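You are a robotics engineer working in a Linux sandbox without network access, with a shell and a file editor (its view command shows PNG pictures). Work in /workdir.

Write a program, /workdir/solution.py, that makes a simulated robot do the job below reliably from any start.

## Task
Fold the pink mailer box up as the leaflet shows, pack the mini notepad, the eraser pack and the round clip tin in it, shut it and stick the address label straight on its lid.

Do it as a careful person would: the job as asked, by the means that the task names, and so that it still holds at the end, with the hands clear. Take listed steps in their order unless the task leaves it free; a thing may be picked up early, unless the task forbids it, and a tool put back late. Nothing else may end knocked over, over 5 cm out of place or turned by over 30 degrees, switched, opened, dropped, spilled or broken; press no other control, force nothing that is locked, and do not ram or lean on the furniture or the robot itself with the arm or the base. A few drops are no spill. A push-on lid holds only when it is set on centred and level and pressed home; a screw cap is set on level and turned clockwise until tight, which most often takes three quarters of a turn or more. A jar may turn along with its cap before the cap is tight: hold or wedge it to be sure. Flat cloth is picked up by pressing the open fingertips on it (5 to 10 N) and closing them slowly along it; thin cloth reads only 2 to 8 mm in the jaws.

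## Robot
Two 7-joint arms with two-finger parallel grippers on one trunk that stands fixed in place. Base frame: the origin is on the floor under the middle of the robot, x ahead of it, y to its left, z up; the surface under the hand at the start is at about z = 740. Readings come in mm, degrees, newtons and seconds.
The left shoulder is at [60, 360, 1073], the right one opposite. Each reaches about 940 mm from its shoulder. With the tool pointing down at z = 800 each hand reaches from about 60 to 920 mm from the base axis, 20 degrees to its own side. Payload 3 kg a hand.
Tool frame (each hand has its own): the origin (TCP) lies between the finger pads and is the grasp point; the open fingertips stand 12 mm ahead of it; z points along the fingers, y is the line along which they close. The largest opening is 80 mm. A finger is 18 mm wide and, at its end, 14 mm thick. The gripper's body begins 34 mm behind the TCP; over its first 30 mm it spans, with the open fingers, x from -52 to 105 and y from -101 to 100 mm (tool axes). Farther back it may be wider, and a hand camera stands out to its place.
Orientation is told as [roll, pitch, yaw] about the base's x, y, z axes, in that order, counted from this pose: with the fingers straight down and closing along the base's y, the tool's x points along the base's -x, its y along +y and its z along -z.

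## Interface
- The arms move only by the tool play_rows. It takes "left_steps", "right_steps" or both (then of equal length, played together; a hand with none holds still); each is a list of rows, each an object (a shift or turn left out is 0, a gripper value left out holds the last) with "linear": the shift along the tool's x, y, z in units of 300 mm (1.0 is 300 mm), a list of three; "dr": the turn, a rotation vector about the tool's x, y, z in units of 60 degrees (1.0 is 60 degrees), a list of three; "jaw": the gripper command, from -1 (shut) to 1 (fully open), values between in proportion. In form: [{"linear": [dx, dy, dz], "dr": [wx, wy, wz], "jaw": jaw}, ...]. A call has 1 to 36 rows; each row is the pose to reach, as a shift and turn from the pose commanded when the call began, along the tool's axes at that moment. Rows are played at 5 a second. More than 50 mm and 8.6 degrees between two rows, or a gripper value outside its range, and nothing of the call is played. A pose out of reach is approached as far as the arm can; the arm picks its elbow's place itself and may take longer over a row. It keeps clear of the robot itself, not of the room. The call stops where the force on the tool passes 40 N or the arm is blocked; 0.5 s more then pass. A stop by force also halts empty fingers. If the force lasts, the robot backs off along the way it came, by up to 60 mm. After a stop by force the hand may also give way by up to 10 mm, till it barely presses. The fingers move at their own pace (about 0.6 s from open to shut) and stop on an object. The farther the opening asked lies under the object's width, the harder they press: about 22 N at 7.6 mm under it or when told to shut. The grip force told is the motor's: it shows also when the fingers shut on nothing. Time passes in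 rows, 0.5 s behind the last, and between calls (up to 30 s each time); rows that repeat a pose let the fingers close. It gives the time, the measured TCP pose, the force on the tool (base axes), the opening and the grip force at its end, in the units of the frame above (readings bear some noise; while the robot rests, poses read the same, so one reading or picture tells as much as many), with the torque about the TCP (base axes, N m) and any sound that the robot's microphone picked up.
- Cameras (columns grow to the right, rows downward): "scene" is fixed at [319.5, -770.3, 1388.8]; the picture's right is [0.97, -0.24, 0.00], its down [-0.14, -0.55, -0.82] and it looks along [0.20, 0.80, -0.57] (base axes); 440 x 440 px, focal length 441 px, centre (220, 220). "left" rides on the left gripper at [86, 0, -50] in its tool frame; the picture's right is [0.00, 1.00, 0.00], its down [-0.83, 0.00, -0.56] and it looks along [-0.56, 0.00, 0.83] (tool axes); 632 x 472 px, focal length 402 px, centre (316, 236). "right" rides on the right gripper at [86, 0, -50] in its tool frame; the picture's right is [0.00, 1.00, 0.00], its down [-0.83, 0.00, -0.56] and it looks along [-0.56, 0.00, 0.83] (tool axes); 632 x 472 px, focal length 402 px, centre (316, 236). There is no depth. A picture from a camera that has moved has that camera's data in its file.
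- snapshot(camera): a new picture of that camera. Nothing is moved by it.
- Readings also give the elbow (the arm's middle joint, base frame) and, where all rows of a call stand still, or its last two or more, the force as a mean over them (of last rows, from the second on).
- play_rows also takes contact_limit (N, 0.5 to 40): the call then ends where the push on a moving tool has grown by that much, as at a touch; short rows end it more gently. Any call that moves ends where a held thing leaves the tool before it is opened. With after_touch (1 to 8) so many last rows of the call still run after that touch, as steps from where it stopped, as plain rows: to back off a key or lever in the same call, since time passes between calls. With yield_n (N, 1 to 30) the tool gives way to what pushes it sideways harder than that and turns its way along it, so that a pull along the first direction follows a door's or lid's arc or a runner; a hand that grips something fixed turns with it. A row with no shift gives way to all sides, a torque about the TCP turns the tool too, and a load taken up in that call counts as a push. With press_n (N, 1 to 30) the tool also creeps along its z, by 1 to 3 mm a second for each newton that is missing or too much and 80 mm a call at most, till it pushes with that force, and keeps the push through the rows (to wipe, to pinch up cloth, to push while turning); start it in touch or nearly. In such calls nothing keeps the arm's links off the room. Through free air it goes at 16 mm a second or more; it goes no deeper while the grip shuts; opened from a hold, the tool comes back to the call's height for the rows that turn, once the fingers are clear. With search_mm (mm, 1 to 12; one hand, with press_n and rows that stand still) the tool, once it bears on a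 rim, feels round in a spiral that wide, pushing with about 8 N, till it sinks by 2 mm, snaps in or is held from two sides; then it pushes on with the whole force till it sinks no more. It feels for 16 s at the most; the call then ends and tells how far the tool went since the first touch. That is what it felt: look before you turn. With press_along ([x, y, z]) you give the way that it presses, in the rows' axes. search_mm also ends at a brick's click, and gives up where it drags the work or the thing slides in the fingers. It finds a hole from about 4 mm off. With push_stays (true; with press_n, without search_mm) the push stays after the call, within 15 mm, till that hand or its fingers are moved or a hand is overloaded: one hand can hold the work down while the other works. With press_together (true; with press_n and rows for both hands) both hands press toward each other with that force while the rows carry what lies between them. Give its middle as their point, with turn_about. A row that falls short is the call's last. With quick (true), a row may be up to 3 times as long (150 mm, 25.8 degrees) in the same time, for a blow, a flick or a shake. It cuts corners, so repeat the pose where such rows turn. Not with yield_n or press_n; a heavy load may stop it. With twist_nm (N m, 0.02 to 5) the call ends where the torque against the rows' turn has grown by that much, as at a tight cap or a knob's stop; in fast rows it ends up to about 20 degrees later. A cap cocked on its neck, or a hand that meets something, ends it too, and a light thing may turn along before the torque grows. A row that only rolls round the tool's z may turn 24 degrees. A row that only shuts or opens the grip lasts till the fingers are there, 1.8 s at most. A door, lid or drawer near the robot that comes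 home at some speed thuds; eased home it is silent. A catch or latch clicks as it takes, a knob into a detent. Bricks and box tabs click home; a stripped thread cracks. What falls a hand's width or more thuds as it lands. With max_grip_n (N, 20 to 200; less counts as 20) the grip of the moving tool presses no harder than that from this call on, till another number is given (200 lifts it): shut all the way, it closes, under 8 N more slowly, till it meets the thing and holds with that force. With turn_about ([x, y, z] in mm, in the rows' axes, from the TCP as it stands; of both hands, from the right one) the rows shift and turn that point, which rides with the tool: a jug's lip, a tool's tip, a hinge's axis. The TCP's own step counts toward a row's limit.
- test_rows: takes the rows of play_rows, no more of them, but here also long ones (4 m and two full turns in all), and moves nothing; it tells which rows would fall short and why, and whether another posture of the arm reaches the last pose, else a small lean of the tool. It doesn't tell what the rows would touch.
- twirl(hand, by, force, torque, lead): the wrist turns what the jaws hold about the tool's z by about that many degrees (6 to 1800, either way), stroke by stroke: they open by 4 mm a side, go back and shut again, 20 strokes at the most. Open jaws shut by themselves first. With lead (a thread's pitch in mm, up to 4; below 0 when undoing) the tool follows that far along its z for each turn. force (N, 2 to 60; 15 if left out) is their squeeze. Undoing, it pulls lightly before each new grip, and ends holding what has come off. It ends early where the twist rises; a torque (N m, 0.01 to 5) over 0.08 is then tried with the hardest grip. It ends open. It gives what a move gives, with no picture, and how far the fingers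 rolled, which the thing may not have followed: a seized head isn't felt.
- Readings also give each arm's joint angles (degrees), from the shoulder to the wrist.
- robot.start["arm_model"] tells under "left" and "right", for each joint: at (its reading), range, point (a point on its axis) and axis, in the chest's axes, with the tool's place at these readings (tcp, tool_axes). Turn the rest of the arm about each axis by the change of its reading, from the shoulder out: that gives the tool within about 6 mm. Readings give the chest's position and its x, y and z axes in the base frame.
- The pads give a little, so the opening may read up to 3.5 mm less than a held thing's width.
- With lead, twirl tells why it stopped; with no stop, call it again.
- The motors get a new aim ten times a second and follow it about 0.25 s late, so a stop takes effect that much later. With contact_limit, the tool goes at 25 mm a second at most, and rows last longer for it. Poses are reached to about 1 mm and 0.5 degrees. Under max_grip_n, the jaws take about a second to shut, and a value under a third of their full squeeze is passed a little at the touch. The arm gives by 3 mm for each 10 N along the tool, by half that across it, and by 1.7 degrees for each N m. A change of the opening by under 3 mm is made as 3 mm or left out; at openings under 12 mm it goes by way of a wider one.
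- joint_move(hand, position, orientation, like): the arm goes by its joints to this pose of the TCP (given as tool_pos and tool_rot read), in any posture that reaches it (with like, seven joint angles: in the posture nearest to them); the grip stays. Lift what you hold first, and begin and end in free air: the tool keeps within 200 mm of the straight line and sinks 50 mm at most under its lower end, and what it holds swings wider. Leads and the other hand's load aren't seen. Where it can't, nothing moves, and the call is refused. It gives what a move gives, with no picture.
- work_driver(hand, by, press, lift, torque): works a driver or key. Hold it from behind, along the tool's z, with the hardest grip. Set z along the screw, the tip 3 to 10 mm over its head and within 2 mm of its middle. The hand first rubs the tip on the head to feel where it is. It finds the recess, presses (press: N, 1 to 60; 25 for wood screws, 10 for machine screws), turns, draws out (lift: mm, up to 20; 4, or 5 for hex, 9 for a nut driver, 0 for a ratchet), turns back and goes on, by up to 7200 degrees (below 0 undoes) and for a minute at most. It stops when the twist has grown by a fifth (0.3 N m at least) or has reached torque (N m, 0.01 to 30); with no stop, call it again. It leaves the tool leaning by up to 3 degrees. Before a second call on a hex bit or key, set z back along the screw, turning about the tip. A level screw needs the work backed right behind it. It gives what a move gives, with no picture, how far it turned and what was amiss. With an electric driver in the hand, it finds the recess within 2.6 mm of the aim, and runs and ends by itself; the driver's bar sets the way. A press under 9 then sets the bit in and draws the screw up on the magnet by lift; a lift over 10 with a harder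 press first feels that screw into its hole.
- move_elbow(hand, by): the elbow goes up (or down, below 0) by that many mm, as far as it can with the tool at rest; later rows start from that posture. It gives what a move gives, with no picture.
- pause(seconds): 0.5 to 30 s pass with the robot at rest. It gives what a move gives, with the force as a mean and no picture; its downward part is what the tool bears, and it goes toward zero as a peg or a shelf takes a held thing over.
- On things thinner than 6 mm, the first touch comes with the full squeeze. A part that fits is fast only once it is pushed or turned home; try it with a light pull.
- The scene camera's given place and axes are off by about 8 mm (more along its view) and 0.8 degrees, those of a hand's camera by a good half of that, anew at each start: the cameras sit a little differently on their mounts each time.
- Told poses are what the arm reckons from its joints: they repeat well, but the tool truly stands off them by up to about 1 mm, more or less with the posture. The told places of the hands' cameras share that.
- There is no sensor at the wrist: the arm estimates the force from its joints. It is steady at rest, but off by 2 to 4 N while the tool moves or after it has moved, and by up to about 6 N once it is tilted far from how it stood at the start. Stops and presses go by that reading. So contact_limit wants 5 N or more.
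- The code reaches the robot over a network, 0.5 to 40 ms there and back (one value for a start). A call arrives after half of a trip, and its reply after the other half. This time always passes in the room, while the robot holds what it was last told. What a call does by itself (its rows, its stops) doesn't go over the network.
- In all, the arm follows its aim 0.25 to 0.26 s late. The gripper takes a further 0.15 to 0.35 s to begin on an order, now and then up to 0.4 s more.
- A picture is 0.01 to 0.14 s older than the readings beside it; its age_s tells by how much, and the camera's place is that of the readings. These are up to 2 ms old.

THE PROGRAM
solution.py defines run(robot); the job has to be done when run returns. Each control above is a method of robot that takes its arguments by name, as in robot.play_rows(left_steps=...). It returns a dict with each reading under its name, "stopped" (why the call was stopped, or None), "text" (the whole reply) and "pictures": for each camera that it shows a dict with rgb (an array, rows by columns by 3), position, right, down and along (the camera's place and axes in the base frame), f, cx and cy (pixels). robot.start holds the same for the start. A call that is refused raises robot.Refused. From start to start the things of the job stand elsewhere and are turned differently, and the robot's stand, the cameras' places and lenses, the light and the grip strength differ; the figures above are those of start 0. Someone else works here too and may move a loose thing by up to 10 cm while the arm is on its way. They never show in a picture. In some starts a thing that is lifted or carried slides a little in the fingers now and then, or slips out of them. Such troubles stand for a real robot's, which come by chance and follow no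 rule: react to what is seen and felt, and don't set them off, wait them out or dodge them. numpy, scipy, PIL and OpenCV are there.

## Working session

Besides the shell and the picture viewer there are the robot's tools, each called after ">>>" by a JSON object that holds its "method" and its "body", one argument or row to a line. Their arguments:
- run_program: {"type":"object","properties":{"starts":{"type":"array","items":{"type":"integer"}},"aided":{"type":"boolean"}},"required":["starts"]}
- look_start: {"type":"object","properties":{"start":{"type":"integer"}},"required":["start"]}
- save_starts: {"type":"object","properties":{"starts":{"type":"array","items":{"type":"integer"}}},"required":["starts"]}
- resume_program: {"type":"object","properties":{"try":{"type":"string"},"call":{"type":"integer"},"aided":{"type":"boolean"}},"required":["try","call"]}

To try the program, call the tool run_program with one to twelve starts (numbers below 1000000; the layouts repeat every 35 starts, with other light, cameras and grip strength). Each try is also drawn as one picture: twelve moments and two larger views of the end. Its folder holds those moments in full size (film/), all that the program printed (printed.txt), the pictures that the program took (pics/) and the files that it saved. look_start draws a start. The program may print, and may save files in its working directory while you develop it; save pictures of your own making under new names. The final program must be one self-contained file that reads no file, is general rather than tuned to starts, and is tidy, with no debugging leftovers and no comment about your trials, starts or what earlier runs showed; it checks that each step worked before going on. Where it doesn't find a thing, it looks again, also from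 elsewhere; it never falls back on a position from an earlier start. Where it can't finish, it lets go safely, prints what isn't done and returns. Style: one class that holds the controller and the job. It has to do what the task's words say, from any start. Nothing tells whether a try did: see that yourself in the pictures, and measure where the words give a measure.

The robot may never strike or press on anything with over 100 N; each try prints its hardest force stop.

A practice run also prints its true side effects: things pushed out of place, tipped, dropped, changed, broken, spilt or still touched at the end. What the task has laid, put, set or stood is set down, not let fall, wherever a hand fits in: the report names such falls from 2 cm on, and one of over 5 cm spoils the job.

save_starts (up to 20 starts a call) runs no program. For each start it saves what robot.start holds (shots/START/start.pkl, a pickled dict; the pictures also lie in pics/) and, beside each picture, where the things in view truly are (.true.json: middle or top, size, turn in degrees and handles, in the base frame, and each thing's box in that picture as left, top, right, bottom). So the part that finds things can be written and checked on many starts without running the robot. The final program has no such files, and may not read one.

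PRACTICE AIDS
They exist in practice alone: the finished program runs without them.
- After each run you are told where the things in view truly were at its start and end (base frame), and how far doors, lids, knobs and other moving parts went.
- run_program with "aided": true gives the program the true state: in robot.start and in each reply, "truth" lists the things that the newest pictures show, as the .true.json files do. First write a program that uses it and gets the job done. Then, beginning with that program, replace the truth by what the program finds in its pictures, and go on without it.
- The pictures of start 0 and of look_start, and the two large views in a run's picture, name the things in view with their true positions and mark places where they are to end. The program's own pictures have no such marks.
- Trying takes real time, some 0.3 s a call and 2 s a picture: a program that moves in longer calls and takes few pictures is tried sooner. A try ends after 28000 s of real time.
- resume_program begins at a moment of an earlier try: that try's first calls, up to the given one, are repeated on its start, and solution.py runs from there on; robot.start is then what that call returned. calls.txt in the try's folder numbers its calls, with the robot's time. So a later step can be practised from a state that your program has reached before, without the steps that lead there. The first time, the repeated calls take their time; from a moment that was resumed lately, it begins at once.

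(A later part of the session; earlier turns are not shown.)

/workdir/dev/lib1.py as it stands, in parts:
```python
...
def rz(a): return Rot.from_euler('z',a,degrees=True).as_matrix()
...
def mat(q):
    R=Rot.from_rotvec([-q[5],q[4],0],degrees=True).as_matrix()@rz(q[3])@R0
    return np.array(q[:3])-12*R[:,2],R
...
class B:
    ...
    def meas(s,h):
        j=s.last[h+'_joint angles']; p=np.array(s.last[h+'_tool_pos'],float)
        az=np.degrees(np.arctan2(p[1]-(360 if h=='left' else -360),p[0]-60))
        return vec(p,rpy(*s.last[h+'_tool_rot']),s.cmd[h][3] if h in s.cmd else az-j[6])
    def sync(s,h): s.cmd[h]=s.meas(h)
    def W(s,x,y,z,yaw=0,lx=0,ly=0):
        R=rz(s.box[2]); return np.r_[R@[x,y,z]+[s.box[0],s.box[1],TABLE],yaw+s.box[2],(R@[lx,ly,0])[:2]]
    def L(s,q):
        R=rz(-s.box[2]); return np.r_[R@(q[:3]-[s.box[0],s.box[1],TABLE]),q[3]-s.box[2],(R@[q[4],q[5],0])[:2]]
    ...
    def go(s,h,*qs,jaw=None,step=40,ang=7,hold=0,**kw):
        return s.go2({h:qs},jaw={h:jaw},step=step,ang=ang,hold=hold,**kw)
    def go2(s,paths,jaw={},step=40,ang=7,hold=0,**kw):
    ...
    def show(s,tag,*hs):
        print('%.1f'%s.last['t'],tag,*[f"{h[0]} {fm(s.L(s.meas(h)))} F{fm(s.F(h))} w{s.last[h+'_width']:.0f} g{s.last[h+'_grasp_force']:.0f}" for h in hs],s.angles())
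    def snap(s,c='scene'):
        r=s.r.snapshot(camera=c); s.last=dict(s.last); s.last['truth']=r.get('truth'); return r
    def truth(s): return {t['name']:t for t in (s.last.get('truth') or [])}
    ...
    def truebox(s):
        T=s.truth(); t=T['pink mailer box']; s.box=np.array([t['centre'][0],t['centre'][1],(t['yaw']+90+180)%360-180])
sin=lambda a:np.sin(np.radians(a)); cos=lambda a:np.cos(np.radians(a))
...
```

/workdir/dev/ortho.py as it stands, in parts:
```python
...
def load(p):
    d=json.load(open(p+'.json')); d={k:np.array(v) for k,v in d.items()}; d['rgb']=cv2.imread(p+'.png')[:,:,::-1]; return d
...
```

>>> {"method": "resume_program", "body": {
  "try": "019_start0",
  "call": 74,
  "aided": true
}}

```text
start 0: the program ran to its end; ended at 200 s after 35 calls; force stops 3, the hardest at 51 N; side effects: order box back is still touched; order box lid is still touched; picture: runs/020_start0/film.png
truly, at the start (base frame, mm): pink mailer box middle [461.0, -8.0, 741.0], turned -100.0 degrees; mini notepad middle [459.0, 330.0, 748.0], turned -101.0 degrees; pink mailer box inside top [464.0, -9.0, 743.0], turned -100.0 degrees; eraser pack middle [623.0, 186.0, 748.0], turned -102.0 degrees; round clip tin middle [407.0, 236.0, 748.0], turned 23.0 degrees; address label middle [624.0, -355.0, 815.0], turned -104.0 degrees; pink mailer box right lid wing middle [619.0, -146.0, 741.0], turned to 0.0 degrees (shut 90.0, open 0.0); pink mailer box right back ear middle [528.0, -137.0, 741.0], turned to 0.0 degrees (shut 90.0, open 0.0); pink mailer box lid middle [638.0, -40.0, 741.0], turned to -0.0 degrees (shut 90.0, open 0.0); pink mailer box right outer wall middle [438.0, -134.0, 741.0], turned to -0.0 degrees (shut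 90.0, open 0.0); pink mailer box back wall middle [550.0, -24.0, 741.0], turned to -0.0 degrees (shut 90.0, open 0.0); pink mailer box right wall top middle [431.0, -171.0, 741.0], turned to 0.0 degrees (shut 90.0, open 0.0); label feeder middle [666.0, -365.0, 777.0], turned -104.0 degrees; pink mailer box right inner wall middle [424.0, -208.0, 741.0], turned to 0.0 degrees (shut 90.0, open 0.0); pink mailer box tuck flap middle [722.0, -56.0, 741.0], turned to -0.0 degrees (shut 90.0, open 0.0); pink mailer box right front ear middle [352.0, -105.0, 741.0], turned to -0.0 degrees (shut 90.0, open 0.0)
truly, at the end (base frame, mm): pink mailer box middle [459.0, -17.0, 742.0], turned -96.0 degrees; mini notepad middle [459.0, 330.0, 748.0], turned -101.0 degrees; pink mailer box inside top [463.0, -18.0, 743.0], turned -96.0 degrees; eraser pack middle [623.0, 186.0, 748.0], turned -102.0 degrees; round clip tin middle [396.0, 239.0, 748.0], turned 25.0 degrees; address label middle [624.0, -355.0, 815.0], turned -104.0 degrees; pink mailer box left lid wing middle [649.0, 70.0, 742.0], turned to 0.2 degrees (shut 90.0, open 0.0); pink mailer box front wall middle [396.0, -10.0, 775.0], turned to 79.6 degrees (shut 90.0, open 0.0); pink mailer box lid middle [638.0, -37.0, 741.0], turned to 0.0 degrees (shut 90.0, open 0.0); pink mailer box left back ear middle [560.0, 88.0, 742.0], turned to 0.2 degrees (shut 90.0, open 0.0); pink mailer box back wall middle [549.0, -27.0, 741.0], turned to -0.0 degrees (shut 90.0, open 0.0); pink mailer box right front ear middle [383.0, -125.0, 774.0], turned to -1.2 degrees (shut 90.0, open 0.0); pink mailer box tuck flap middle [723.0, -46.0, 742.0], turned to 0.1 degrees (shut 90.0, open 0.0); pink mailer box left front ear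 middle [408.0, 104.0, 774.0], turned to -1.2 degrees (shut 90.0, open 0.0); pink mailer box right outer wall middle [445.0, -144.0, 742.0], turned to -0.0 degrees (shut 90.0, open 0.0); pink mailer box left outer wall middle [473.0, 110.0, 742.0], turned to 0.0 degrees (shut 90.0, open 0.0)
truly, parts that move: pink mailer box right lid wing turns from 90 (shut) to 0 (open) degrees: 0 at the start, 0 to 0.1 on the way, 0.1 at the end; pink mailer box right back ear turns from 90 (shut) to 0 (open) degrees: 0 at the start, 0 to 0.3 on the way, 0.3 at the end; pink mailer box lid turns from 90 (shut) to 0 (open) degrees: -0 at the start, -0 to 0.2 on the way, 0 at the end; pink mailer box right outer wall turns from 90 (shut) to 0 (open) degrees: -0 at the start, -0 to 0.1 on the way, -0 at the end; pink mailer box back wall turns from 90 (shut) to 0 (open) degrees: -0 at the start, -0 to 0.6 on the way, -0 at the end; pink mailer box right wall top turns from 90 (shut) to 0 (open) degrees: 0 at the start, 0 to 0 on the way, 0 at the end; pink mailer box right inner wall turns from 90 (shut) to 0 (open) degrees: 0 at the start, 0 to 0 on the way, -0 at the end; pink mailer box tuck flap turns from 90 (shut) to 0 (open) degrees: -0 at the start, -0 to 0.1 on the way, 0.1 at the end
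72.0
124.6 120 r [-42 -30 25.8 90 30 0] F[-2.5 1.2 6.0] w3 g22 fw=120 box[436 -7.0 741],-11,0
[-0.49, -0.31, 0.6]
132.1 [-0.51, -0.3, 0.61] [-2.3, 1.9, 6.4]
139.7 [-0.44, -0.34, 0.56] [-2.4, 2.0, 6.3]
147.2 [-0.38, -0.34, 0.47] [-3.1, 1.8, 4.3]
154.7 [-0.36, -0.34, 0.48] [-3.2, 1.8, 4.3]
157.1 back r [-58 -29.6 30 90 -5.0 0] F[-1.1 1.7 -0.6] w3 g23 fw=85 box[437 -7.0 742],-11,0
159.9 free r [-64 -30 95 90 -4.8 0] F[-0.9 1.4 -1.1] w50 g0 fw=72 box[437 -7.0 742],-11,0
165.4 hold l [171 70 4.4 -90 -0 10.1] F[-4.4 1.7 11.0] w70 g1 fw=72 box[437 -7.0 742],-11,0
168.6 to 150 r [-23.4 -40 36 -0 0.3 -10.0] F[-10.6 0.7 10.4] w0 g18 l [172 71 4.7 -90 -0 10.1] F[2.0 1.6 8.8] w70 g0 fw=141 lfe=-6 rfe=-6 box[439 -8.0 741],-11,0
170.5 free r [-85 -40 53 -0 0 -10.1] F[0 1.5 -0.4] w0 g17 fw=77 box[439 -8.0 742],-11,0
174.1 wait r [-85 -40 53 -0 0.3 -10.1] F[0 1.5 -0] w0 g18 fw=76 box[439 -8.0 742],-11,0
   | stopped in row 13 (right hand): the force on the tool passed its limit at 45 N (the readings are from after the stop); the commanded pose is now the measured one
177.2 to 165 r [-20.0 -40 37 -0 -0.4 -10.1] F[-3.1 0.7 4.3] w2 g0 l [173 70 4.9 -90 -0 10.1] F[1.0 0 -0.3] w70 g0 fw=138 lfe=-4 rfe=-4 box[445 -11.0 742],-9,0
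179.2 free r [-85 -40 51 -0 0 -10.1] F[0 1.5 -0.9] w0 g0 fw=79 box[446 -11.0 742],-9,0
182.7 wait r [-85 -40 50 -0 0 -10.1] F[-0 1.6 -0.9] w0 g0 fw=79 box[446 -11.0 742],-9,0
   | stopped in row 12 (right hand): the force on the tool passed its limit at 47 N (the readings are from after the stop); the commanded pose is now the measured one
185.6 to 178 r [-18.6 -40 34 0 -0.4 -10.0] F[-1.3 1.5 5.1] w0 g0 l [173 71 4.8 -90 -0 10.1] F[0.7 1.7 1.7] w70 g0 fw=136 rfe=-2 box[451 -13.0 741],-9,0
187.5 free r [-85 -40 50 0 0 -10.1] F[-1.1 1.0 -0.8] w0 g0 fw=79 box[451 -13.0 742],-8,0
191.1 wait r [-85 -40 50 0 0 -10.1] F[-1.0 0.9 -0.8] w0 g0 fw=79 box[451 -13.0 742],-8,0
   | stopped in row 13 (right hand): the force on the tool passed its limit at 51 N (the readings are from after the stop); the commanded pose is now the measured one
194.1 to 178 r [-16.9 -39 28.5 0 -0.6 -10.0] F[-2.5 0 5.2] w0 g0 l [173 71 4.8 -90 0 10.1] F[-0 1.7 2.0] w70 g0 fw=136 box[457 -16.0 741],-7,0
196.0 free r [-85 -39 51 0 0 -10.1] F[-0.9 0.9 1.0] w0 g0 fw=80 box[459 -17.0 742],-6,0
199.6 wait r [-85 -39 51 0 0 -10.1] F[-0.9 0.7 1.1] w0 g0 fw=80 box[459 -17.0 742],-6,0
```

```bash
cd /workdir; cat > dev/lay.py <<'EOF'
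import json,glob,numpy as np
edge={0:337,1:450,2:307,3:360,4:313,5:393,6:383,7:377,8:393,9:397,10:393,11:337,12:353,13:337,14:397,15:290,16:400,17:313,18:350,19:427,20:357,21:367,22:387,23:383,24:283,25:0,26:390,27:380,28:383,29:327,30:403,31:443,32:470,33:437,34:337}
def things(s):
    T={}
    for f in glob.glob(f'/workdir/shots/{s}/pics/*.true.json'):
        for t in json.load(open(f))['things']: T[t['name']]=t
    return T
if __name__=='__main__':
  for s in range(35):
    T=things(s); b=T.get('pink mailer box')
    if not b: print(s,'?'); continue
    h=(b['yaw']+90+180)%360-180; c=np.array(b['centre'][:2]); R=np.array([[np.cos(np.radians(h)),np.sin(np.radians(h))],[-np.sin(np.radians(h)),np.cos(np.radians(h))]])
    o=''
    for n in ('label feeder','mini notepad','eraser pack','round clip tin'):
        if n in T: o+=' %s(%4d,%4d)'%(n.split()[-1][:3],*(R@(np.array(T[n]['centre'][:2])-c)))
    print('%2d c(%3d,%4d) h%4d edge%3d tuck(%3d,%4d)'%(s,*c,h,edge[s],*(c+R.T@[297,0])),o)
EOF
python3 dev/lay.py
```

```text
 0 c(461,  -8) h -10 edge337 tuck(753, -59)  fee( 263,-315) not( -60, 332) pac( 125, 219) tin( -95, 230)
 1 c(607, -60) h -27 edge450 tuck(871,-194)  fee( 237,-248) not( -19, 300) pac( 100, 346) tin(-134, 274)
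 2 c(468,  29) h   7 edge307 tuck(762,  65)  not( 206, 243) pac(  97, 194) tin( 123, 304)
 3 c(527,-134) h -16 edge360 tuck(812,-215)  not(-167, 322) pac(  25, 343) tin(-176, 210)
 4 c(485,-124) h   7 edge313 tuck(779, -87)  fee( -80,-313) not(  50, 323) pac( 146, 192) tin( 164, 275)
 5 c(676, -78) h 157 edge393 tuck(402,  38)  not( 264,-193) pac( 138,-231) tin( 232,-309)
 6 c(519,-132) h -13 edge383 tuck(808,-198)  fee( 192,-318) not(-116, 296) pac( 129, 194) tin(  63, 330)
 7 c(524,  -4) h  -3 edge377 tuck(820, -19)  not(  40, 311) pac( 140, 283) tin( 296, 244)
 8 c(549,  32) h  -5 edge393 tuck(844,   6)  fee(  18,-366) not(-118, 216) pac( -11, 306) tin(  85, 263)
 9 c(622, -51) h  63 edge397 tuck(756, 213)  not( 125, 247) pac( 383, -27) tin( 253, 240)
10 c(529, -13) h  34 edge393 tuck(775, 153)  fee( -82,-359) not( 163, 192) pac( 330, 108) tin( 242, 163)
11 c(472, -76) h -23 edge337 tuck(745,-192)  fee( 275,-238) not(-124, 200) pac( 131, 342) tin( -60, 282)
12 c(517,  -5) h  -6 edge353 tuck(812, -36)  fee(  13,-381) not( 168, 238) pac( 167, 343) tin( -56, 319)
13 c(487, -73) h -19 edge337 tuck(767,-169)  fee( 133,-394) not( 136, 224) pac( 114, 356) tin(-152, 249)
14 c(633, -19) h 130 edge397 tuck(442, 208)  fee(-155, 241) not( 315,-216) pac( 171,-325) tin( 258,-329)
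15 c(444, -76) h  11 edge290 tuck(735, -19)  fee( 135,-278) not(  34, 360) pac( 138, 292) tin( 208, 254)
16 c(574, -11) h  -7 edge400 tuck(868, -47)  not(-121, 205) pac( 124, 224) tin( -26, 280)
17 c(435,-124) h  12 edge313 tuck(725, -62)  fee( 115,-301) not( -15, 305) pac( 347, 159) tin( 174, 240)
18 c(592,  18) h  90 edge350 tuck(592, 315)  fee(-344,  -8) not( 290, 142) pac( 308, -89) tin( 196, 208)
19 c(578, -87) h -14 edge427 tuck(866,-158)  not( -58, 298) pac( 117, 356) tin( 125, 220)
20 c(506,-133) h  24 edge357 tuck(777, -12)  fee(-143,-215) not(  29, 352) pac( 283, 296) tin( 171, 223)
21 c(501, -19) h -10 edge367 tuck(793, -70)  fee(  88,-346) not( -32, 304) pac( 149, 243) tin(  84, 321)
22 c(576,  83) h   0 edge387 tuck(873,  83)  fee( -76,-414) not(-100, 301) pac(  22, 300) tin( 108, 192)
23 c(529,  17) h  -6 edge383 tuck(824, -14)  fee(  38,-325) not( 253, 348) pac( 124, 201) tin( -37, 288)
24 c(543, -48) h 130 edge283 tuck(352, 179)  fee(-165, 296) not( 378, -69) pac( 180,-274) tin( 301,-164)
25 c(585, -23) h  28 edge  0 tuck(847, 116)  not(-141, 217) pac( 141, 214) tin(  70, 321)
26 c(542, -19) h  -3 edge390 tuck(838, -34)  not( -98, 264) pac(  -7, 339) tin( 167, 357)
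27 c(551, -53) h  -1 edge380 tuck(847, -58)  fee( -34,-342) not( -45, 328) pac(  95, 318) tin(-126, 314)
28 c(523,  52) h  12 edge383 tuck(813, 113)  fee( -58,-386) not(  16, 305) pac( 207, 259) tin( 326, 214)
29 c(553,-179) h  55 edge327 tuck(723,  64)  fee(-227,-130) not( 304, 280) pac( 256, 175) tin( 102, 228)
30 c(548, -22) h   7 edge403 tuck(842,  14)  fee( 133,-227) not(  41, 307) pac( 198, 241) tin( 149, 355)
31 c(558,-160) h  -8 edge443 tuck(852,-201)  not( -95, 227) pac( -19, 332) tin( 112, 318)
32 c(571, -13) h -15 edge470 tuck(857, -89)  not( 218, 320) pac(  60, 367) tin(-103, 310)
33 c(563,  59) h -18 edge437 tuck(845, -32)  fee( 195,-398) not(-108, 238) pac( 145, 308) tin( 143, 199)
34 c(492, -92) h  -9 edge337 tuck(785,-138)  not(-119, 256) pac(  93, 300) tin( -90, 366)
```

View /workdir/view/m0.png

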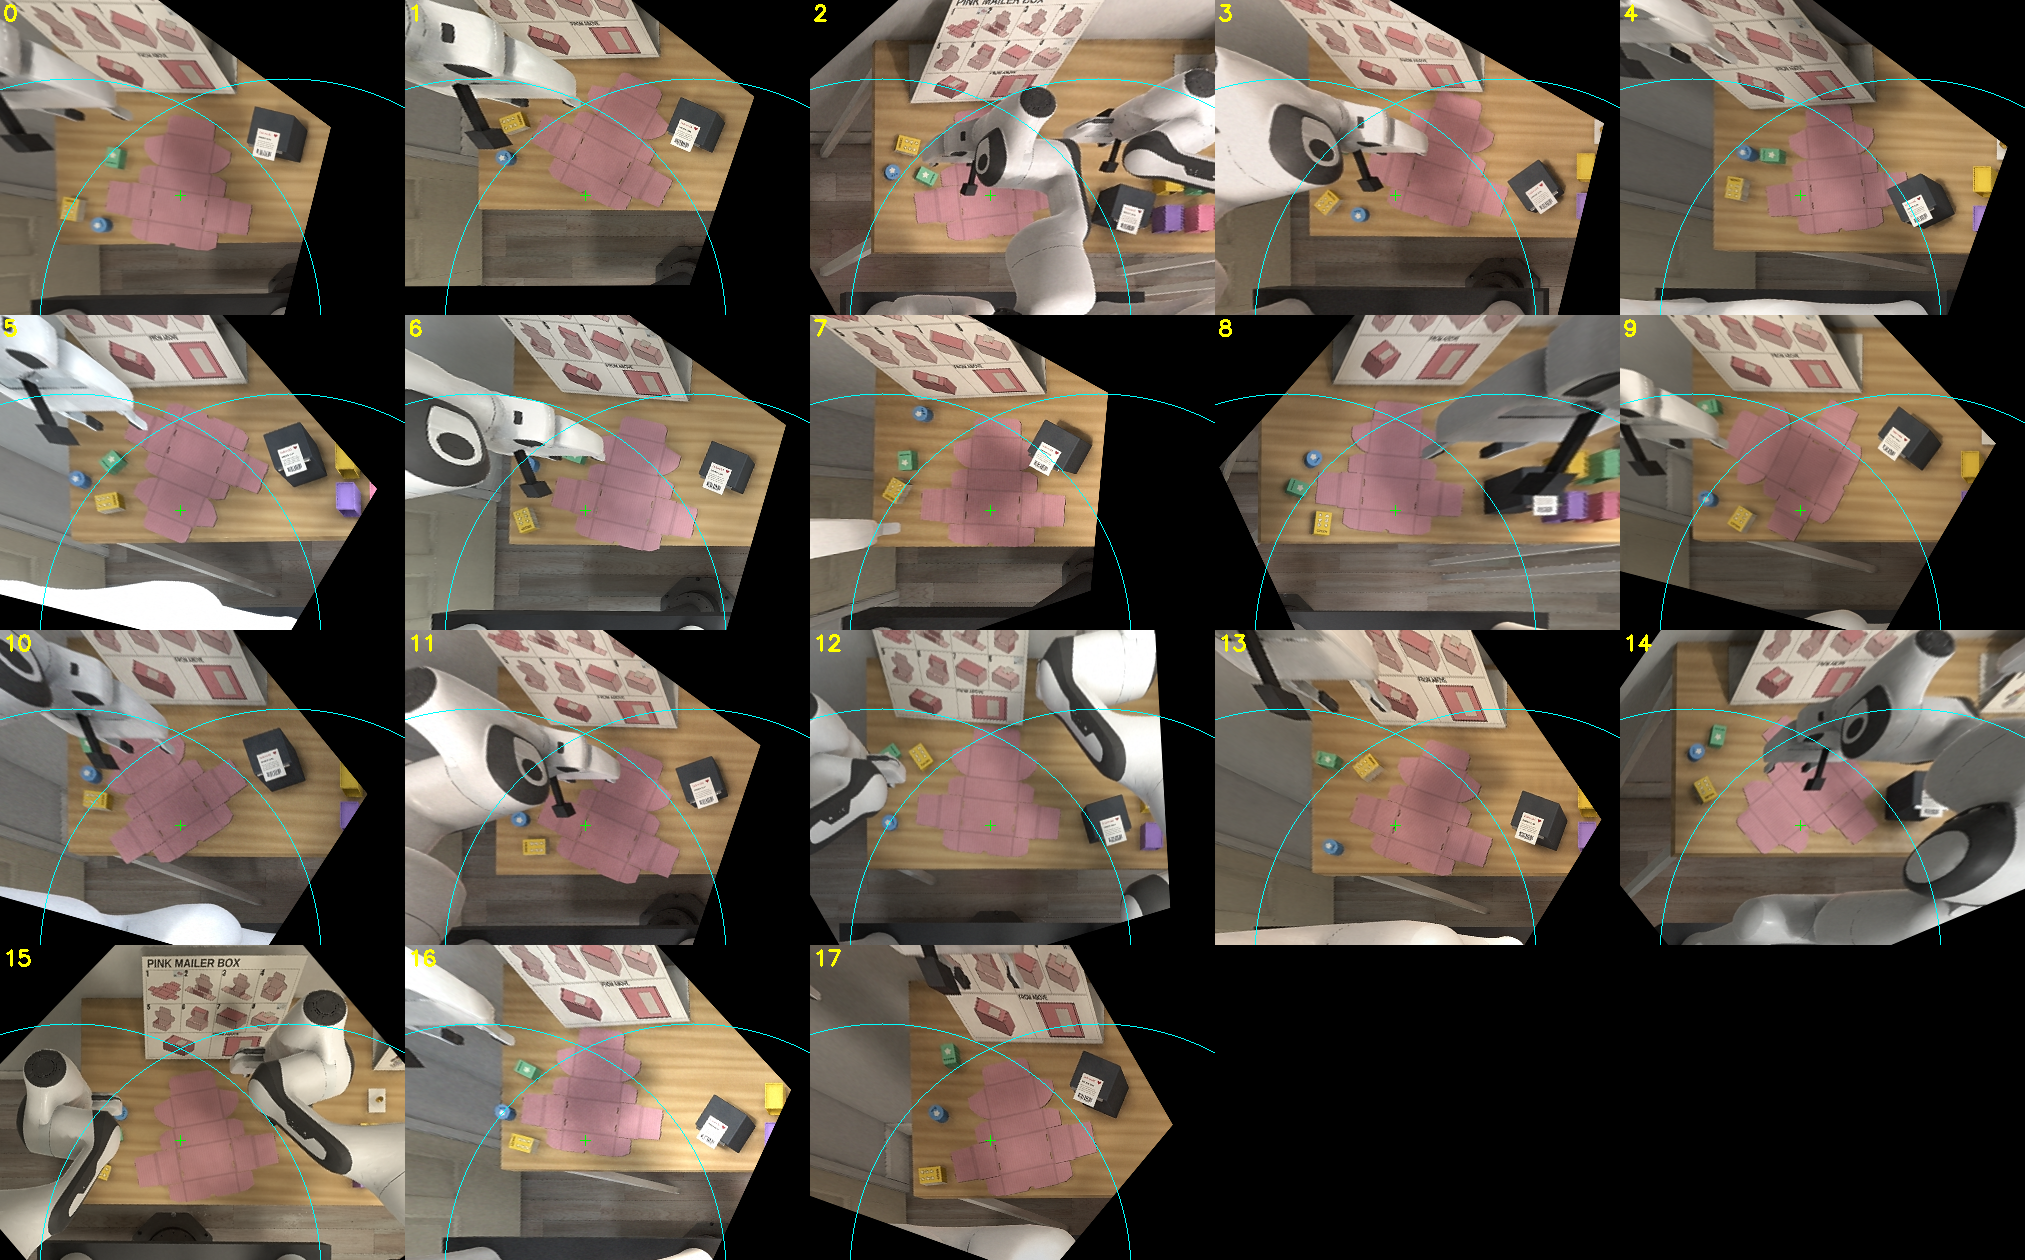

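```bash
cd /workdir; cat dev/lib1.py > solution.py; cat >> solution.py <<'EOF'
def run(robot):
    b=B(robot); b.snap(); b.truebox(); W=b.W; h='right'
    def along(h,d): return (mat(b.cmd[h])[1].T@rz(b.box[2])@np.array(d,float)).tolist()
    b.go2({'left':[W(140,20,150,-90,0,5),W(140,20,10,-90,0,5)],h:[W(-92,-35,150,90,-3,0),W(-92,-35,12,90,-3,0)]},jaw={'left':70,h:80})
    b.snap(); b.snap('right'); b.snap('left')
    b.go('left',W(140,20,-6,-90,0,5),step=4); b.show('hold','left')
    b.go(h,W(-92,-35,0,90,-3,0),step=1,contact_limit=5); b.show('table',h)
    z=b.L(b.meas(h))[2]+.6
    b.go(h,W(-92,-35,z,90,-3,0),hold=1); b.show('up',h)
    for T in (10,16):
        b.go(h,W(-80,-35,z,90,-3,0),step=1,contact_limit=7); b.show('edge',h,'left')
        b.go(h,b.cmd[h],hold=3,press_n=T,press_along=along(h,[1,0,0])); b.sync(h); b.show('press',h,'left')
        for k in range(5):
            q=b.L(b.cmd[h]); b.go(h,W(q[0]+.4*k,-35,q[2]+5,90,-3,0),step=1.3,press_n=T,press_along=along(h,[1,0,0])); b.sync(h); b.show('rise',h)
            if b.truth()['pink mailer box front wall']['now']<2*k: break
        else:
            b.snap(); b.snap('right'); return
        b.snap('right')
        b.go(h,W(-92,-35,15,90,-3,0),W(-92,-35,z,90,-3,0),step=8)
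EOF
```

```text
(no output)
```

>>> {"method": "run_program", "body": {
  "starts": [16],
  "aided": true
}}

```text
start 16: the program ran to its end; ended at 27 s after 20 calls; force stops 0; side effects: order box back is still touched; order box lid is still touched; picture: runs/021_start16/film.png
truly, at the start (base frame, mm): pink mailer box middle [574.0, -11.0, 741.0], turned -97.0 degrees; mini notepad middle [478.0, 208.0, 748.0], turned -14.0 degrees; pink mailer box inside top [578.0, -12.0, 743.0], turned -97.0 degrees; eraser pack middle [725.0, 197.0, 748.0], turned 153.0 degrees; round clip tin middle [582.0, 271.0, 748.0], turned 87.0 degrees; address label middle [490.0, -463.0, 815.0], turned -122.0 degrees; pink mailer box left inner wall middle [597.0, 190.0, 741.0], turned to 0.0 degrees (shut 90.0, open 0.0); pink mailer box left wall top middle [593.0, 153.0, 741.0], turned to 0.0 degrees (shut 90.0, open 0.0); pink mailer box left outer wall middle [589.0, 116.0, 741.0], turned to -0.0 degrees (shut 90.0, open 0.0); pink mailer box left front ear middle [498.0, 113.0, 741.0], turned to -0.0 degrees (shut 90.0, open 0.0); pink mailer box right wall top middle [555.0, -176.0, 741.0], turned to 0.0 degrees (shut 90.0, open 0.0); pink mailer box right inner wall middle [550.0, -213.0, 741.0], turned to 0.0 degrees (shut 90.0, open 0.0); pink mailer box right outer wall middle [559.0, -139.0, 741.0], turned to -0.0 degrees (shut 90.0, open 0.0); pink mailer box left back ear middle [676.0, 92.0, 741.0], turned to 0.0 degrees (shut 90.0, open 0.0); pink mailer box right front ear middle [471.0, -115.0, 741.0], turned to -0.0 degrees (shut 90.0, open 0.0); pink mailer box right back ear middle [650.0, -136.0, 741.0], turned to 0.0 degrees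 (shut 90.0, open 0.0)
truly, at the end (base frame, mm): pink mailer box middle [606.0, -14.0, 741.0], turned -95.0 degrees; pink mailer box inside top [610.0, -14.0, 743.0], turned -95.0 degrees; eraser pack middle [725.0, 197.0, 748.0], turned 153.0 degrees; address label middle [490.0, -463.0, 815.0], turned -122.0 degrees; pink mailer box back wall middle [697.0, -21.0, 741.0], turned to -0.0 degrees (shut 90.0, open 0.0); pink mailer box front wall middle [515.0, -6.0, 742.0], turned to 0.4 degrees (shut 90.0, open 0.0); pink mailer box lid middle [786.0, -29.0, 741.0], turned to 0.0 degrees (shut 90.0, open 0.0); pink mailer box right front ear middle [506.0, -120.0, 742.0], turned to 0.0 degrees (shut 90.0, open 0.0); pink mailer box left back ear middle [705.0, 93.0, 742.0], turned to 0.1 degrees (shut 90.0, open 0.0); pink mailer box left lid wing middle [795.0, 78.0, 742.0], turned to 0.1 degrees (shut 90.0, open 0.0); pink mailer box right back ear middle [685.0, -136.0, 742.0], turned to 0.0 degrees (shut 90.0, open 0.0); pink mailer box right lid wing middle [776.0, -136.0, 742.0], turned to 0.0 degrees (shut 90.0, open 0.0); pink mailer box tuck flap middle [871.0, -37.0, 742.0], turned to 0.1 degrees (shut 90.0, open 0.0); pink mailer box left outer wall middle [617.0, 114.0, 742.0], turned to 0.0 degrees (shut 90.0, open 0.0); pink mailer box right outer wall middle [595.0, -141.0, 742.0], turned to 0.0 degrees (shut 90.0, open 0.0); pink mailer box right wall top middle [591.0, -179.0, 742.0], turned to -0.0 degrees (shut 90.0, open 0.0)
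truly, parts that move: pink mailer box left inner wall turns from 90 (shut) to 0 (open) degrees: 0 at the start, 0 to 0 on the way, 0 at the end; pink mailer box left wall top turns from 90 (shut) to 0 (open) degrees: 0 at the start, 0 to 0 on the way, 0 at the end; pink mailer box left outer wall turns from 90 (shut) to 0 (open) degrees: -0 at the start, -0 to -0 on the way, 0 at the end; pink mailer box left front ear turns from 90 (shut) to 0 (open) degrees: -0 at the start, -0 to -0 on the way, -0 at the end; pink mailer box right wall top turns from 90 (shut) to 0 (open) degrees: 0 at the start, 0 to 0 on the way, -0 at the end; pink mailer box right inner wall turns from 90 (shut) to 0 (open) degrees: 0 at the start, 0 to 0 on the way, -0 at the end; pink mailer box right outer wall turns from 90 (shut) to 0 (open) degrees: -0 at the start, -0 to -0 on the way, 0 at the end; pink mailer box left back ear turns from 90 (shut) to 0 (open) degrees: 0 at the start, 0 to 0.1 on the way, 0.1 at the end
6.1 hold l [141 19.7 3.5 -90 -0 4.8] F[-6.2 2.7 18.0] w70 g1 box[574 -12.0 742],-7,0
   | stopped in row 11 (right hand): the force on the tool changed by as much as was asked; the commanded pose now lies on the row's line, as far along as the tool got
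8.8 table r [-92 -35 2.9 90 -2.9 -0] F[-0.8 -0 2.6] w80 g0 box[574 -12.0 741],-7,0
9.7 up r [-92 -35 3.1 90 -3.0 -0] F[-0 0.7 0.9] w80 g0 box[574 -12.0 741],-7,0
12.7 edge r [-80 -35 3.4 90 -3.0 -0] F[-2.3 1.0 0.4] w80 g0 l [141 19.7 3.9 -90 -0 4.9] F[0.7 -0 1.8] w70 g0 box[579 -12.0 742],-6,0
14.0 press r [-73 -35 3.3 90 -2.9 -0] F[-1.8 0.8 2.2] w80 g0 l [141 19.8 3.8 -90 -0 4.9] F[0.9 0 1.7] w70 g0 box[585 -13.0 742],-6,0
15.3 rise r [-65 -34 8.3 90 -3.0 -0] F[-1.7 0.9 -0] w80 g0 box[594 -12.0 743],-6,1
16.7 rise r [-57 -34 13.9 90 -3.2 0.3] F[1.0 -0.6 0.8] w80 g0 box[597 -13.0 741],-5,0
21.6 edge r [-80 -36 3.7 90 -2.9 -0.3] F[-0.3 0.5 1.2] w80 g0 l [141 19.7 3.8 -90 -0 4.9] F[-0 0 1.5] w70 g0 box[597 -13.0 741],-5,0
22.9 press r [-63 -36 3.0 90 -2.8 -0] F[-0.7 0 0.8] w80 g0 l [141 19.8 3.8 -90 -0 4.9] F[-0.4 0.3 2.4] w70 g0 box[597 -13.0 741],-5,0
   | right hand out of reach, approached as far as the arm can: row 3 (row 3: the arm would meet the robot's body; short by 0.0 mm and 0.0 degrees)
24.1 rise r [-53 -35 5.5 90 -3.3 0] F[-5.0 0.4 0] w80 g0 box[606 -14.0 742],-5,0
   | right hand out of reach, approached as far as the arm can: row 1 (row 1: the arm would meet the robot's body; short by 1.0 mm and 0.0 degrees)
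24.8 rise r [-51 -35 6.4 90 -3.4 -0] F[-1.9 1.7 0.6] w80 g0 box[606 -14.0 741],-5,0
```

```bash
cd /workdir; python3 - <<'EOF'
s=open('solution.py').read()
s=s.replace("b.go('left',W(140,20,-6,-90,0,5),step=4); b.show('hold','left')","b.go('left',W(140,20,3,-90,0,5),step=4); b.go('left',b.cmd['left'],hold=6,press_n=24,push_stays=True); b.show('hold','left')")
s=s.replace("b.show('table',h)","b.show('table',h,'left')").replace("b.show('rise',h)","b.show('rise',h,'left')")
s=s.replace("b.go(h,W(-80,-35,z,90,-3,0),step=1,contact_limit=7)","b.snap(); b.truebox(); b.go(h,W(-80,-35,z,90,-3,0),step=1,contact_limit=7)")
open('solution.py','w').write(s)
EOF
```

```text
(no output)
```

>>> {"method": "run_program", "body": {
  "starts": [16],
  "aided": true
}}

```text
start 16: the program ran to its end; ended at 29 s after 23 calls; force stops 0; side effects: order box back is still touched; order box lid is still touched; picture: runs/022_start16/film.png
truly, at the start (base frame, mm): pink mailer box middle [574.0, -11.0, 741.0], turned -97.0 degrees; mini notepad middle [478.0, 208.0, 748.0], turned -14.0 degrees; pink mailer box inside top [578.0, -12.0, 743.0], turned -97.0 degrees; eraser pack middle [725.0, 197.0, 748.0], turned 153.0 degrees; round clip tin middle [582.0, 271.0, 748.0], turned 87.0 degrees; address label middle [490.0, -463.0, 815.0], turned -122.0 degrees; pink mailer box left inner wall middle [597.0, 190.0, 741.0], turned to 0.0 degrees (shut 90.0, open 0.0); pink mailer box left wall top middle [593.0, 153.0, 741.0], turned to 0.0 degrees (shut 90.0, open 0.0); pink mailer box left outer wall middle [589.0, 116.0, 741.0], turned to -0.0 degrees (shut 90.0, open 0.0); pink mailer box left front ear middle [498.0, 113.0, 741.0], turned to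 -0.0 degrees (shut 90.0, open 0.0); pink mailer box right wall top middle [555.0, -176.0, 741.0], turned to 0.0 degrees (shut 90.0, open 0.0); pink mailer box right inner wall middle [550.0, -213.0, 741.0], turned to 0.0 degrees (shut 90.0, open 0.0); pink mailer box right outer wall middle [559.0, -139.0, 741.0], turned to -0.0 degrees (shut 90.0, open 0.0); pink mailer box left back ear middle [676.0, 92.0, 741.0], turned to 0.0 degrees (shut 90.0, open 0.0); pink mailer box right front ear middle [471.0, -115.0, 741.0], turned to -0.0 degrees (shut 90.0, open 0.0); pink mailer box right back ear middle [650.0, -136.0, 741.0], turned to 0.0 degrees (shut 90.0, open 0.0)
truly, at the end (base frame, mm): pink mailer box middle [579.0, -13.0, 742.0], turned -97.0 degrees; pink mailer box inside top [583.0, -13.0, 743.0], turned -97.0 degrees; eraser pack middle [725.0, 197.0, 748.0], turned 153.0 degrees; address label middle [490.0, -463.0, 815.0], turned -122.0 degrees; pink mailer box front wall middle [489.0, -3.0, 742.0], turned to 0.8 degrees (shut 90.0, open 0.0); pink mailer box lid middle [758.0, -33.0, 741.0], turned to 0.0 degrees (shut 90.0, open 0.0); pink mailer box back wall middle [670.0, -23.0, 741.0], turned to -0.0 degrees (shut 90.0, open 0.0); pink mailer box right front ear middle [477.0, -117.0, 742.0], turned to -0.0 degrees (shut 90.0, open 0.0); pink mailer box left lid wing middle [770.0, 73.0, 742.0], turned to 0.2 degrees (shut 90.0, open 0.0); pink mailer box left back ear middle [681.0, 91.0, 742.0], turned to 0.1 degrees (shut 90.0, open 0.0); pink mailer box tuck flap middle [843.0, -43.0, 742.0], turned to 0.5 degrees (shut 90.0, open 0.0); pink mailer box right outer wall middle [564.0, -140.0, 742.0], turned to 0.0 degrees (shut 90.0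, open 0.0); pink mailer box right lid wing middle [746.0, -140.0, 742.0], turned to 0.1 degrees (shut 90.0, open 0.0); pink mailer box right back ear middle [655.0, -137.0, 742.0], turned to 0.1 degrees (shut 90.0, open 0.0); pink mailer box right wall top middle [560.0, -178.0, 742.0], turned to -0.0 degrees (shut 90.0, open 0.0); pink mailer box right inner wall middle [556.0, -215.0, 742.0], turned to -0.0 degrees (shut 90.0, open 0.0)
truly, parts that move: pink mailer box left inner wall turns from 90 (shut) to 0 (open) degrees: 0 at the start, 0 to 0 on the way, 0 at the end; pink mailer box left wall top turns from 90 (shut) to 0 (open) degrees: 0 at the start, 0 to 0 on the way, 0 at the end; pink mailer box left outer wall turns from 90 (shut) to 0 (open) degrees: -0 at the start, -0 to 0.1 on the way, 0.1 at the end; pink mailer box left front ear turns from 90 (shut) to 0 (open) degrees: -0 at the start, -0 to -0 on the way, -0 at the end; pink mailer box right wall top turns from 90 (shut) to 0 (open) degrees: 0 at the start, 0 to 0 on the way, -0 at the end; pink mailer box right inner wall turns from 90 (shut) to 0 (open) degrees: 0 at the start, 0 to 0 on the way, -0 at the end; pink mailer box right outer wall turns from 90 (shut) to 0 (open) degrees: -0 at the start, -0 to -0 on the way, 0 at the end; pink mailer box left back ear turns from 90 (shut) to 0 (open) degrees: 0 at the start, 0 to 0.1 on the way, 0.1 at the end
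7.5 hold l [141 18.9 3.4 -90 0 4.8] F[-6.8 5.2 22.9] w70 g1 box[574 -12.0 742],-7,0
   | stopped in row 11 (right hand): the force on the tool changed by as much as was asked; the commanded pose now lies on the row's line, as far along as the tool got
10.3 table r [-93 -35 3.4 90 -3.2 -0] F[-0.4 0 0.7] w80 g0 l [141 19.0 3.3 -90 0 4.8] F[-6.7 5.1 22.4] w70 g0 box[574 -12.0 742],-7,0
11.2 up r [-91 -35 4.1 90 -2.9 0] F[1.3 0.3 -0] w80 g0 box[574 -12.0 742],-7,0
   | stopped in row 12 (right hand): the force on the tool changed by as much as was asked; the commanded pose now lies on the row's line, as far along as the tool got
14.2 edge r [-84 -35 3.9 90 -2.9 0] F[-0.4 0.8 0.3] w80 g0 l [142 19.8 3.4 -90 0 4.9] F[-3.3 4.0 22.9] w70 g0 box[575 -12.0 742],-7,0
15.5 press r [-83 -35 3.4 90 -2.4 0] F[-8.3 0 0.5] w80 g0 l [143 19.5 3.3 -90 -0 4.9] F[-1.5 3.4 23.4] w70 g0 box[576 -13.0 742],-7,0
17.0 rise r [-82 -36 7.0 90 -3.0 0] F[-8.5 0.4 -0] w80 g0 l [143 19.7 3.3 -90 -0 5.0] F[0 3.0 23.1] w70 g0 box[577 -13.0 742],-7,1
19.1 rise r [-77 -34 14.3 90 -3.6 -0] F[-0.5 0.9 1.9] w80 g0 l [144 19.7 3.2 -90 -0 5.0] F[-0.6 4.3 24.8] w70 g0 box[577 -13.0 742],-7,0
   | stopped in row 14 (right hand): the force on the tool changed by as much as was asked; the commanded pose now lies on the row's line, as far along as the tool got
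23.9 edge r [-85 -35 3.4 90 -3.0 -0.3] F[-0.8 0.6 -0.6] w80 g0 l [141 20.4 3.2 -90 -0 5.0] F[-0 2.8 24.4] w70 g0 box[577 -13.0 742],-7,0
25.2 press r [-84 -35 3.0 90 -2.4 -0] F[-14.8 -1.8 0.8] w80 g0 l [142 20.5 3.3 -90 -0 5.0] F[3.4 2.2 23.0] w70 g0 box[578 -13.0 742],-7,0
26.8 rise r [-83 -35 7.4 90 -2.8 0.4] F[-13.0 -2.0 0] w80 g0 l [142 20.7 3.4 -90 -0 5.0] F[4.7 2.9 24.0] w70 g0 box[579 -13.0 743],-7,1
   | right hand out of reach, approached as far as the arm can: row 2 (row 2: the arm would meet the robot's body; short by 1.0 mm and 0.0 degrees)
27.7 rise r [-83 -35 8.5 90 -2.8 0.4] F[-14.8 -2.4 0] w80 g0 l [142 20.7 3.4 -90 -0 5.0] F[4.8 2.8 24.1] w70 g0 box[579 -13.0 743],-7,1
```

```bash
cd /workdir; cat dev/lib1.py > solution.py; cat >> solution.py <<'EOF'
def run(robot):
    b=B(robot); b.snap(); b.truebox(); W=b.W
    b.go2({'left':[W(-30,150,200,0,-15,0)],'right':[W(200,-100,200,180,0,0)]},jaw={'left':70,'right':0})
    def t(L,R):
        s=b.test({'left':[L,L],'right':[b.cmd['right'],R]})
        return '.' if 'every row' in s else 'B' if 'body' in s else 'r'
    print('back op: cols worker x=120,90,60,45,34')
    for hl,hs in ((25,0),(25,10),(15,15)):
      for hy in (45,85):
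        o=''
        for wl,ws in ((20,0),(30,0),(25,15)):
          for wy in (-20,-70):
            o+=' wl%d,%d y%d '%(wl,ws,wy)+''.join(t(W(-30,hy,3,0,-hl,hs),W(x,wy,40,180,wl,-ws)) for x in (120,90,60,45,34))
        print('hl',hl,hs,'hy',hy,o)
    b.go2({'left':[W(-20,200,200,-90,0,10)],'right':[W(-20,-200,200,90,0,-10)]})
    print('symmetric jaws along x: cols y=130,110,90,70,55,40')
    for l in (0,10,20,30):
        print(l,''.join(t(W(-20,y,42,-90,0,l),W(-20,-y,42,90,0,-l)) for y in (130,110,90,70,55,40)))
    print('symmetric jaws along y: cols y=170,150,130,110,90,70')
    for l in (0,10,20,30):
        print(l,''.join(t(W(0,y,42,0,0,l),W(0,-y,42,0,0,-l)) for y in (170,150,130,110,90,70)))
    print('holder on left flap y195, worker yaw0 at x-30, cols y=-40,-20,0,20,40,60')
    for l in (0,15,25):
      for wl in (0,15):
        print(l,wl,''.join(t(W(0,195,3,-90,0,l),W(-30,y,40,0,-10,-wl)) for y in (-40,-20,0,20,40,60)))
EOF
```

```text
(no output)
```

>>> {"method": "run_program", "body": {
  "starts": [0],
  "aided": true
}}

```text
start 0: the program ran to its end; ended at 17 s after 267 calls; force stops 0; side effects: none; picture: runs/023_start0/film.png
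truly, at the start (base frame, mm): pink mailer box middle [461.0, -8.0, 741.0], turned -100.0 degrees; mini notepad middle [459.0, 330.0, 748.0], turned -101.0 degrees; pink mailer box inside top [464.0, -9.0, 743.0], turned -100.0 degrees; eraser pack middle [623.0, 186.0, 748.0], turned -102.0 degrees; round clip tin middle [407.0, 236.0, 748.0], turned 23.0 degrees; address label middle [624.0, -355.0, 815.0], turned -104.0 degrees; pink mailer box right lid wing middle [619.0, -146.0, 741.0], turned to 0.0 degrees (shut 90.0, open 0.0); pink mailer box right back ear middle [528.0, -137.0, 741.0], turned to 0.0 degrees (shut 90.0, open 0.0); pink mailer box lid middle [638.0, -40.0, 741.0], turned to -0.0 degrees (shut 90.0, open 0.0); pink mailer box right outer wall middle [438.0, -134.0, 741.0], turned to -0.0 degrees (shut 90.0, open 0.0); pink mailer box back wall middle [550.0, -24.0, 741.0], turned to -0.0 degrees (shut 90.0, open 0.0); pink mailer box right wall top middle [431.0, -171.0, 741.0], turned to 0.0 degrees (shut 90.0, open 0.0); label feeder middle [666.0, -365.0, 777.0], turned -104.0 degrees; pink mailer box right inner wall middle [424.0, -208.0, 741.0], turned to 0.0 degrees (shut 90.0, open 0.0); pink mailer box tuck flap middle [722.0, -56.0, 741.0], turned to -0.0 degrees (shut 90.0, open 0.0); pink mailer box right front ear middle [352.0, -105.0, 741.0], turned to -0.0 degrees (shut 90.0, open 0.0)
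truly, at the end (base frame, mm): pink mailer box middle [461.0, -8.0, 741.0], turned -100.0 degrees; mini notepad middle [459.0, 330.0, 748.0], turned -101.0 degrees; pink mailer box inside top [464.0, -9.0, 743.0], turned -100.0 degrees; eraser pack middle [623.0, 186.0, 748.0], turned -102.0 degrees; round clip tin middle [407.0, 236.0, 748.0], turned 23.0 degrees; address label middle [624.0, -355.0, 815.0], turned -104.0 degrees; pink mailer box right inner wall middle [424.0, -208.0, 741.0], turned to 0.0 degrees (shut 90.0, open 0.0); pink mailer box left inner wall middle [497.0, 192.0, 741.0], turned to 0.0 degrees (shut 90.0, open 0.0); pink mailer box right wall top middle [431.0, -171.0, 741.0], turned to 0.0 degrees (shut 90.0, open 0.0); pink mailer box left wall top middle [490.0, 155.0, 741.0], turned to 0.0 degrees (shut 90.0, open 0.0); pink mailer box right outer wall middle [438.0, -134.0, 741.0], turned to -0.0 degrees (shut 90.0, open 0.0); pink mailer box left outer wall middle [484.0, 118.0, 741.0], turned to -0.0 degrees (shut 90.0, open 0.0); pink mailer box left front ear middle [393.0, 122.0, 741.0], turned to -0.0 degrees (shut 90.0, open 0.0); pink mailer box right front ear middle [352.0, -105.0, 741.0], turned to -0.0 degrees (shut 90.0, open 0.0); pink mailer box right back ear middle [528.0, -137.0, 741.0], turned to 0.0 degrees (shut 90.0, open 0.0); pink mailer box left back ear middle [569.0, 89.0, 741.0], turned to 0.0 degrees (shut 90.0, open 0.0)
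truly, parts that move: pink mailer box right lid wing turns from 90 (shut) to 0 (open) degrees: 0 at the start, 0 to 0 on the way, 0 at the end; pink mailer box right back ear turns from 90 (shut) to 0 (open) degrees: 0 at the start, 0 to 0 on the way, 0 at the end; pink mailer box lid turns from 90 (shut) to 0 (open) degrees: -0 at the start, -0 to -0 on the way, -0 at the end; pink mailer box right outer wall turns from 90 (shut) to 0 (open) degrees: -0 at the start, -0 to -0 on the way, -0 at the end; pink mailer box back wall turns from 90 (shut) to 0 (open) degrees: -0 at the start, -0 to -0 on the way, -0 at the end; pink mailer box right wall top turns from 90 (shut) to 0 (open) degrees: 0 at the start, 0 to 0 on the way, 0 at the end; pink mailer box right inner wall turns from 90 (shut) to 0 (open) degrees: 0 at the start, 0 to 0 on the way, 0 at the end; pink mailer box tuck flap turns from 90 (shut) to 0 (open) degrees: -0 at the start, -0 to -0 on the way, -0 at the end
back op: cols worker x=120,90,60,45,34
hl 25 0 hy 45  wl20,0 y-20 ..... wl20,0 y-70 ..... wl30,0 y-20 ..... wl30,0 y-70 ..... wl25,15 y-20 ..... wl25,15 y-70 .....
hl 25 0 hy 85  wl20,0 y-20 ..... wl20,0 y-70 ..... wl30,0 y-20 ..... wl30,0 y-70 ..... wl25,15 y-20 ..... wl25,15 y-70 .....
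hl 25 10 hy 45  wl20,0 y-20 ..... wl20,0 y-70 ..... wl30,0 y-20 ..... wl30,0 y-70 ..... wl25,15 y-20 ..... wl25,15 y-70 .....
hl 25 10 hy 85  wl20,0 y-20 ..... wl20,0 y-70 ..... wl30,0 y-20 ..... wl30,0 y-70 ..... wl25,15 y-20 ..... wl25,15 y-70 .....
hl 15 15 hy 45  wl20,0 y-20 ..... wl20,0 y-70 ..... wl30,0 y-20 ..... wl30,0 y-70 ..... wl25,15 y-20 ..... wl25,15 y-70 .....
hl 15 15 hy 85  wl20,0 y-20 ..... wl20,0 y-70 ..... wl30,0 y-20 ..... wl30,0 y-70 ..... wl25,15 y-20 ..... wl25,15 y-70 .....
symmetric jaws along x: cols y=130,110,90,70,55,40
0 .....r
10 ......
20 ......
30 ......
symmetric jaws along y: cols y=170,150,130,110,90,70
0 ......
10 ......
20 ......
30 ......
holder on left flap y195, worker yaw0 at x-30, cols y=-40,-20,0,20,40,60
0 0 ...rrr
0 15 ....rr
15 0 .....r
15 15 ......
25 0 ......
25 15 ......
```

```bash
cd /workdir; cat >> dev/lib1.py <<'EOF'
def _along(s,h,d): return (mat(s.cmd[h])[1].T@rz(s.box[2])@np.array(d,float)).tolist()
B.along=_along
def _hold(s,h,q,n=22):
    s.go(h,q,step=5); s.go(h,q,hold=6,press_n=n,push_stays=True,press_along=s.along(h,[0,0,-1])); s.sync(h)
B.hold=_hold
EOF
cat dev/lib1.py > solution.py; cat >> solution.py <<'EOF'
def run(robot):
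    b=B(robot); b.snap(); b.truebox(); W=b.W; h='right'; y=-35
    b.go2({'left':[W(-30,45,150,0,-25,0),W(-30,45,18,0,-25,0)],h:[W(313,y,150,180,0,0),W(313,y,10,180,0,0)]},jaw={'left':66,h:0})
    b.snap()
    b.hold('left',W(-30,45,7,0,-25,0)); b.show('hold','left')
    b.go(h,W(313,y,-2,180),step=1,contact_limit=5); b.show('table',h,'left')
    z=b.L(b.meas(h))[2]+.4
    b.go(h,W(313,y,z,180),hold=1); b.show('up',h)
    b.go(h,W(300,y,z,180),step=1,contact_limit=5); b.show('edge',h,'left')
    P=dict(press_n=8,press_along=b.along(h,[-1,0,0]))
    b.go(h,b.cmd[h],hold=2,**P); b.sync(h); b.show('press',h,'left')
    def tip(t): return np.array([56.4+69*cos(t)+109.5*cos(1.92*t)+62*cos(2.32*t),1.5+69*sin(t)+109.5*sin(1.92*t)+62*sin(2.32*t)])
    for t0,t1,n in ((0,2,8),(2,6,10),(6,12,10)):
        q=b.L(b.cmd[h]); b.go(h,*[W(q[0]+(tip(t)-tip(t0))[0],y,q[2]+(tip(t)-tip(t0))[1],180) for t in np.linspace(t0,t1,n+1)[1:]],**P); b.sync(h); b.show('rise %s'%tip(t1),h,'left')
    def C(x,z,l): return W(x+1.5+9*cos(l),y,z-9*sin(l),180,l,0)
    b.snap()
    for t,d,l in ((16,3,0),(22,8,0),(30,14,5),(40,15,15),(47,15,25)):
        p=tip(t); b.go(h,C(p[0]+(5 if t>45 else 0),p[1]-d,l),step=15); b.show('t%d'%t,h,'left')
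    b.snap()
    for x,z in ((74,166),(62,120),(62,70)):
        b.go(h,C(x,z,25),step=12); b.show('slide',h,'left')
    b.snap()
    for t in (95,105,115,125,132,136):
        r=b.go(h,C(56.4+58*cos(t),1.5+58*sin(t)+1,25),step=5,hold=1); b.show('arc %d'%t,h,'left')
        if r['stopped']: break
    b.snap(); b.last=robot.pause(seconds=4); b.show('held',h,'left')
    b.go(h,C(40,60,25),C(90,70,25),C(170,70,25),step=15); b.snap(); b.show('free',h,'left')
EOF
```

```text
(no output)
```

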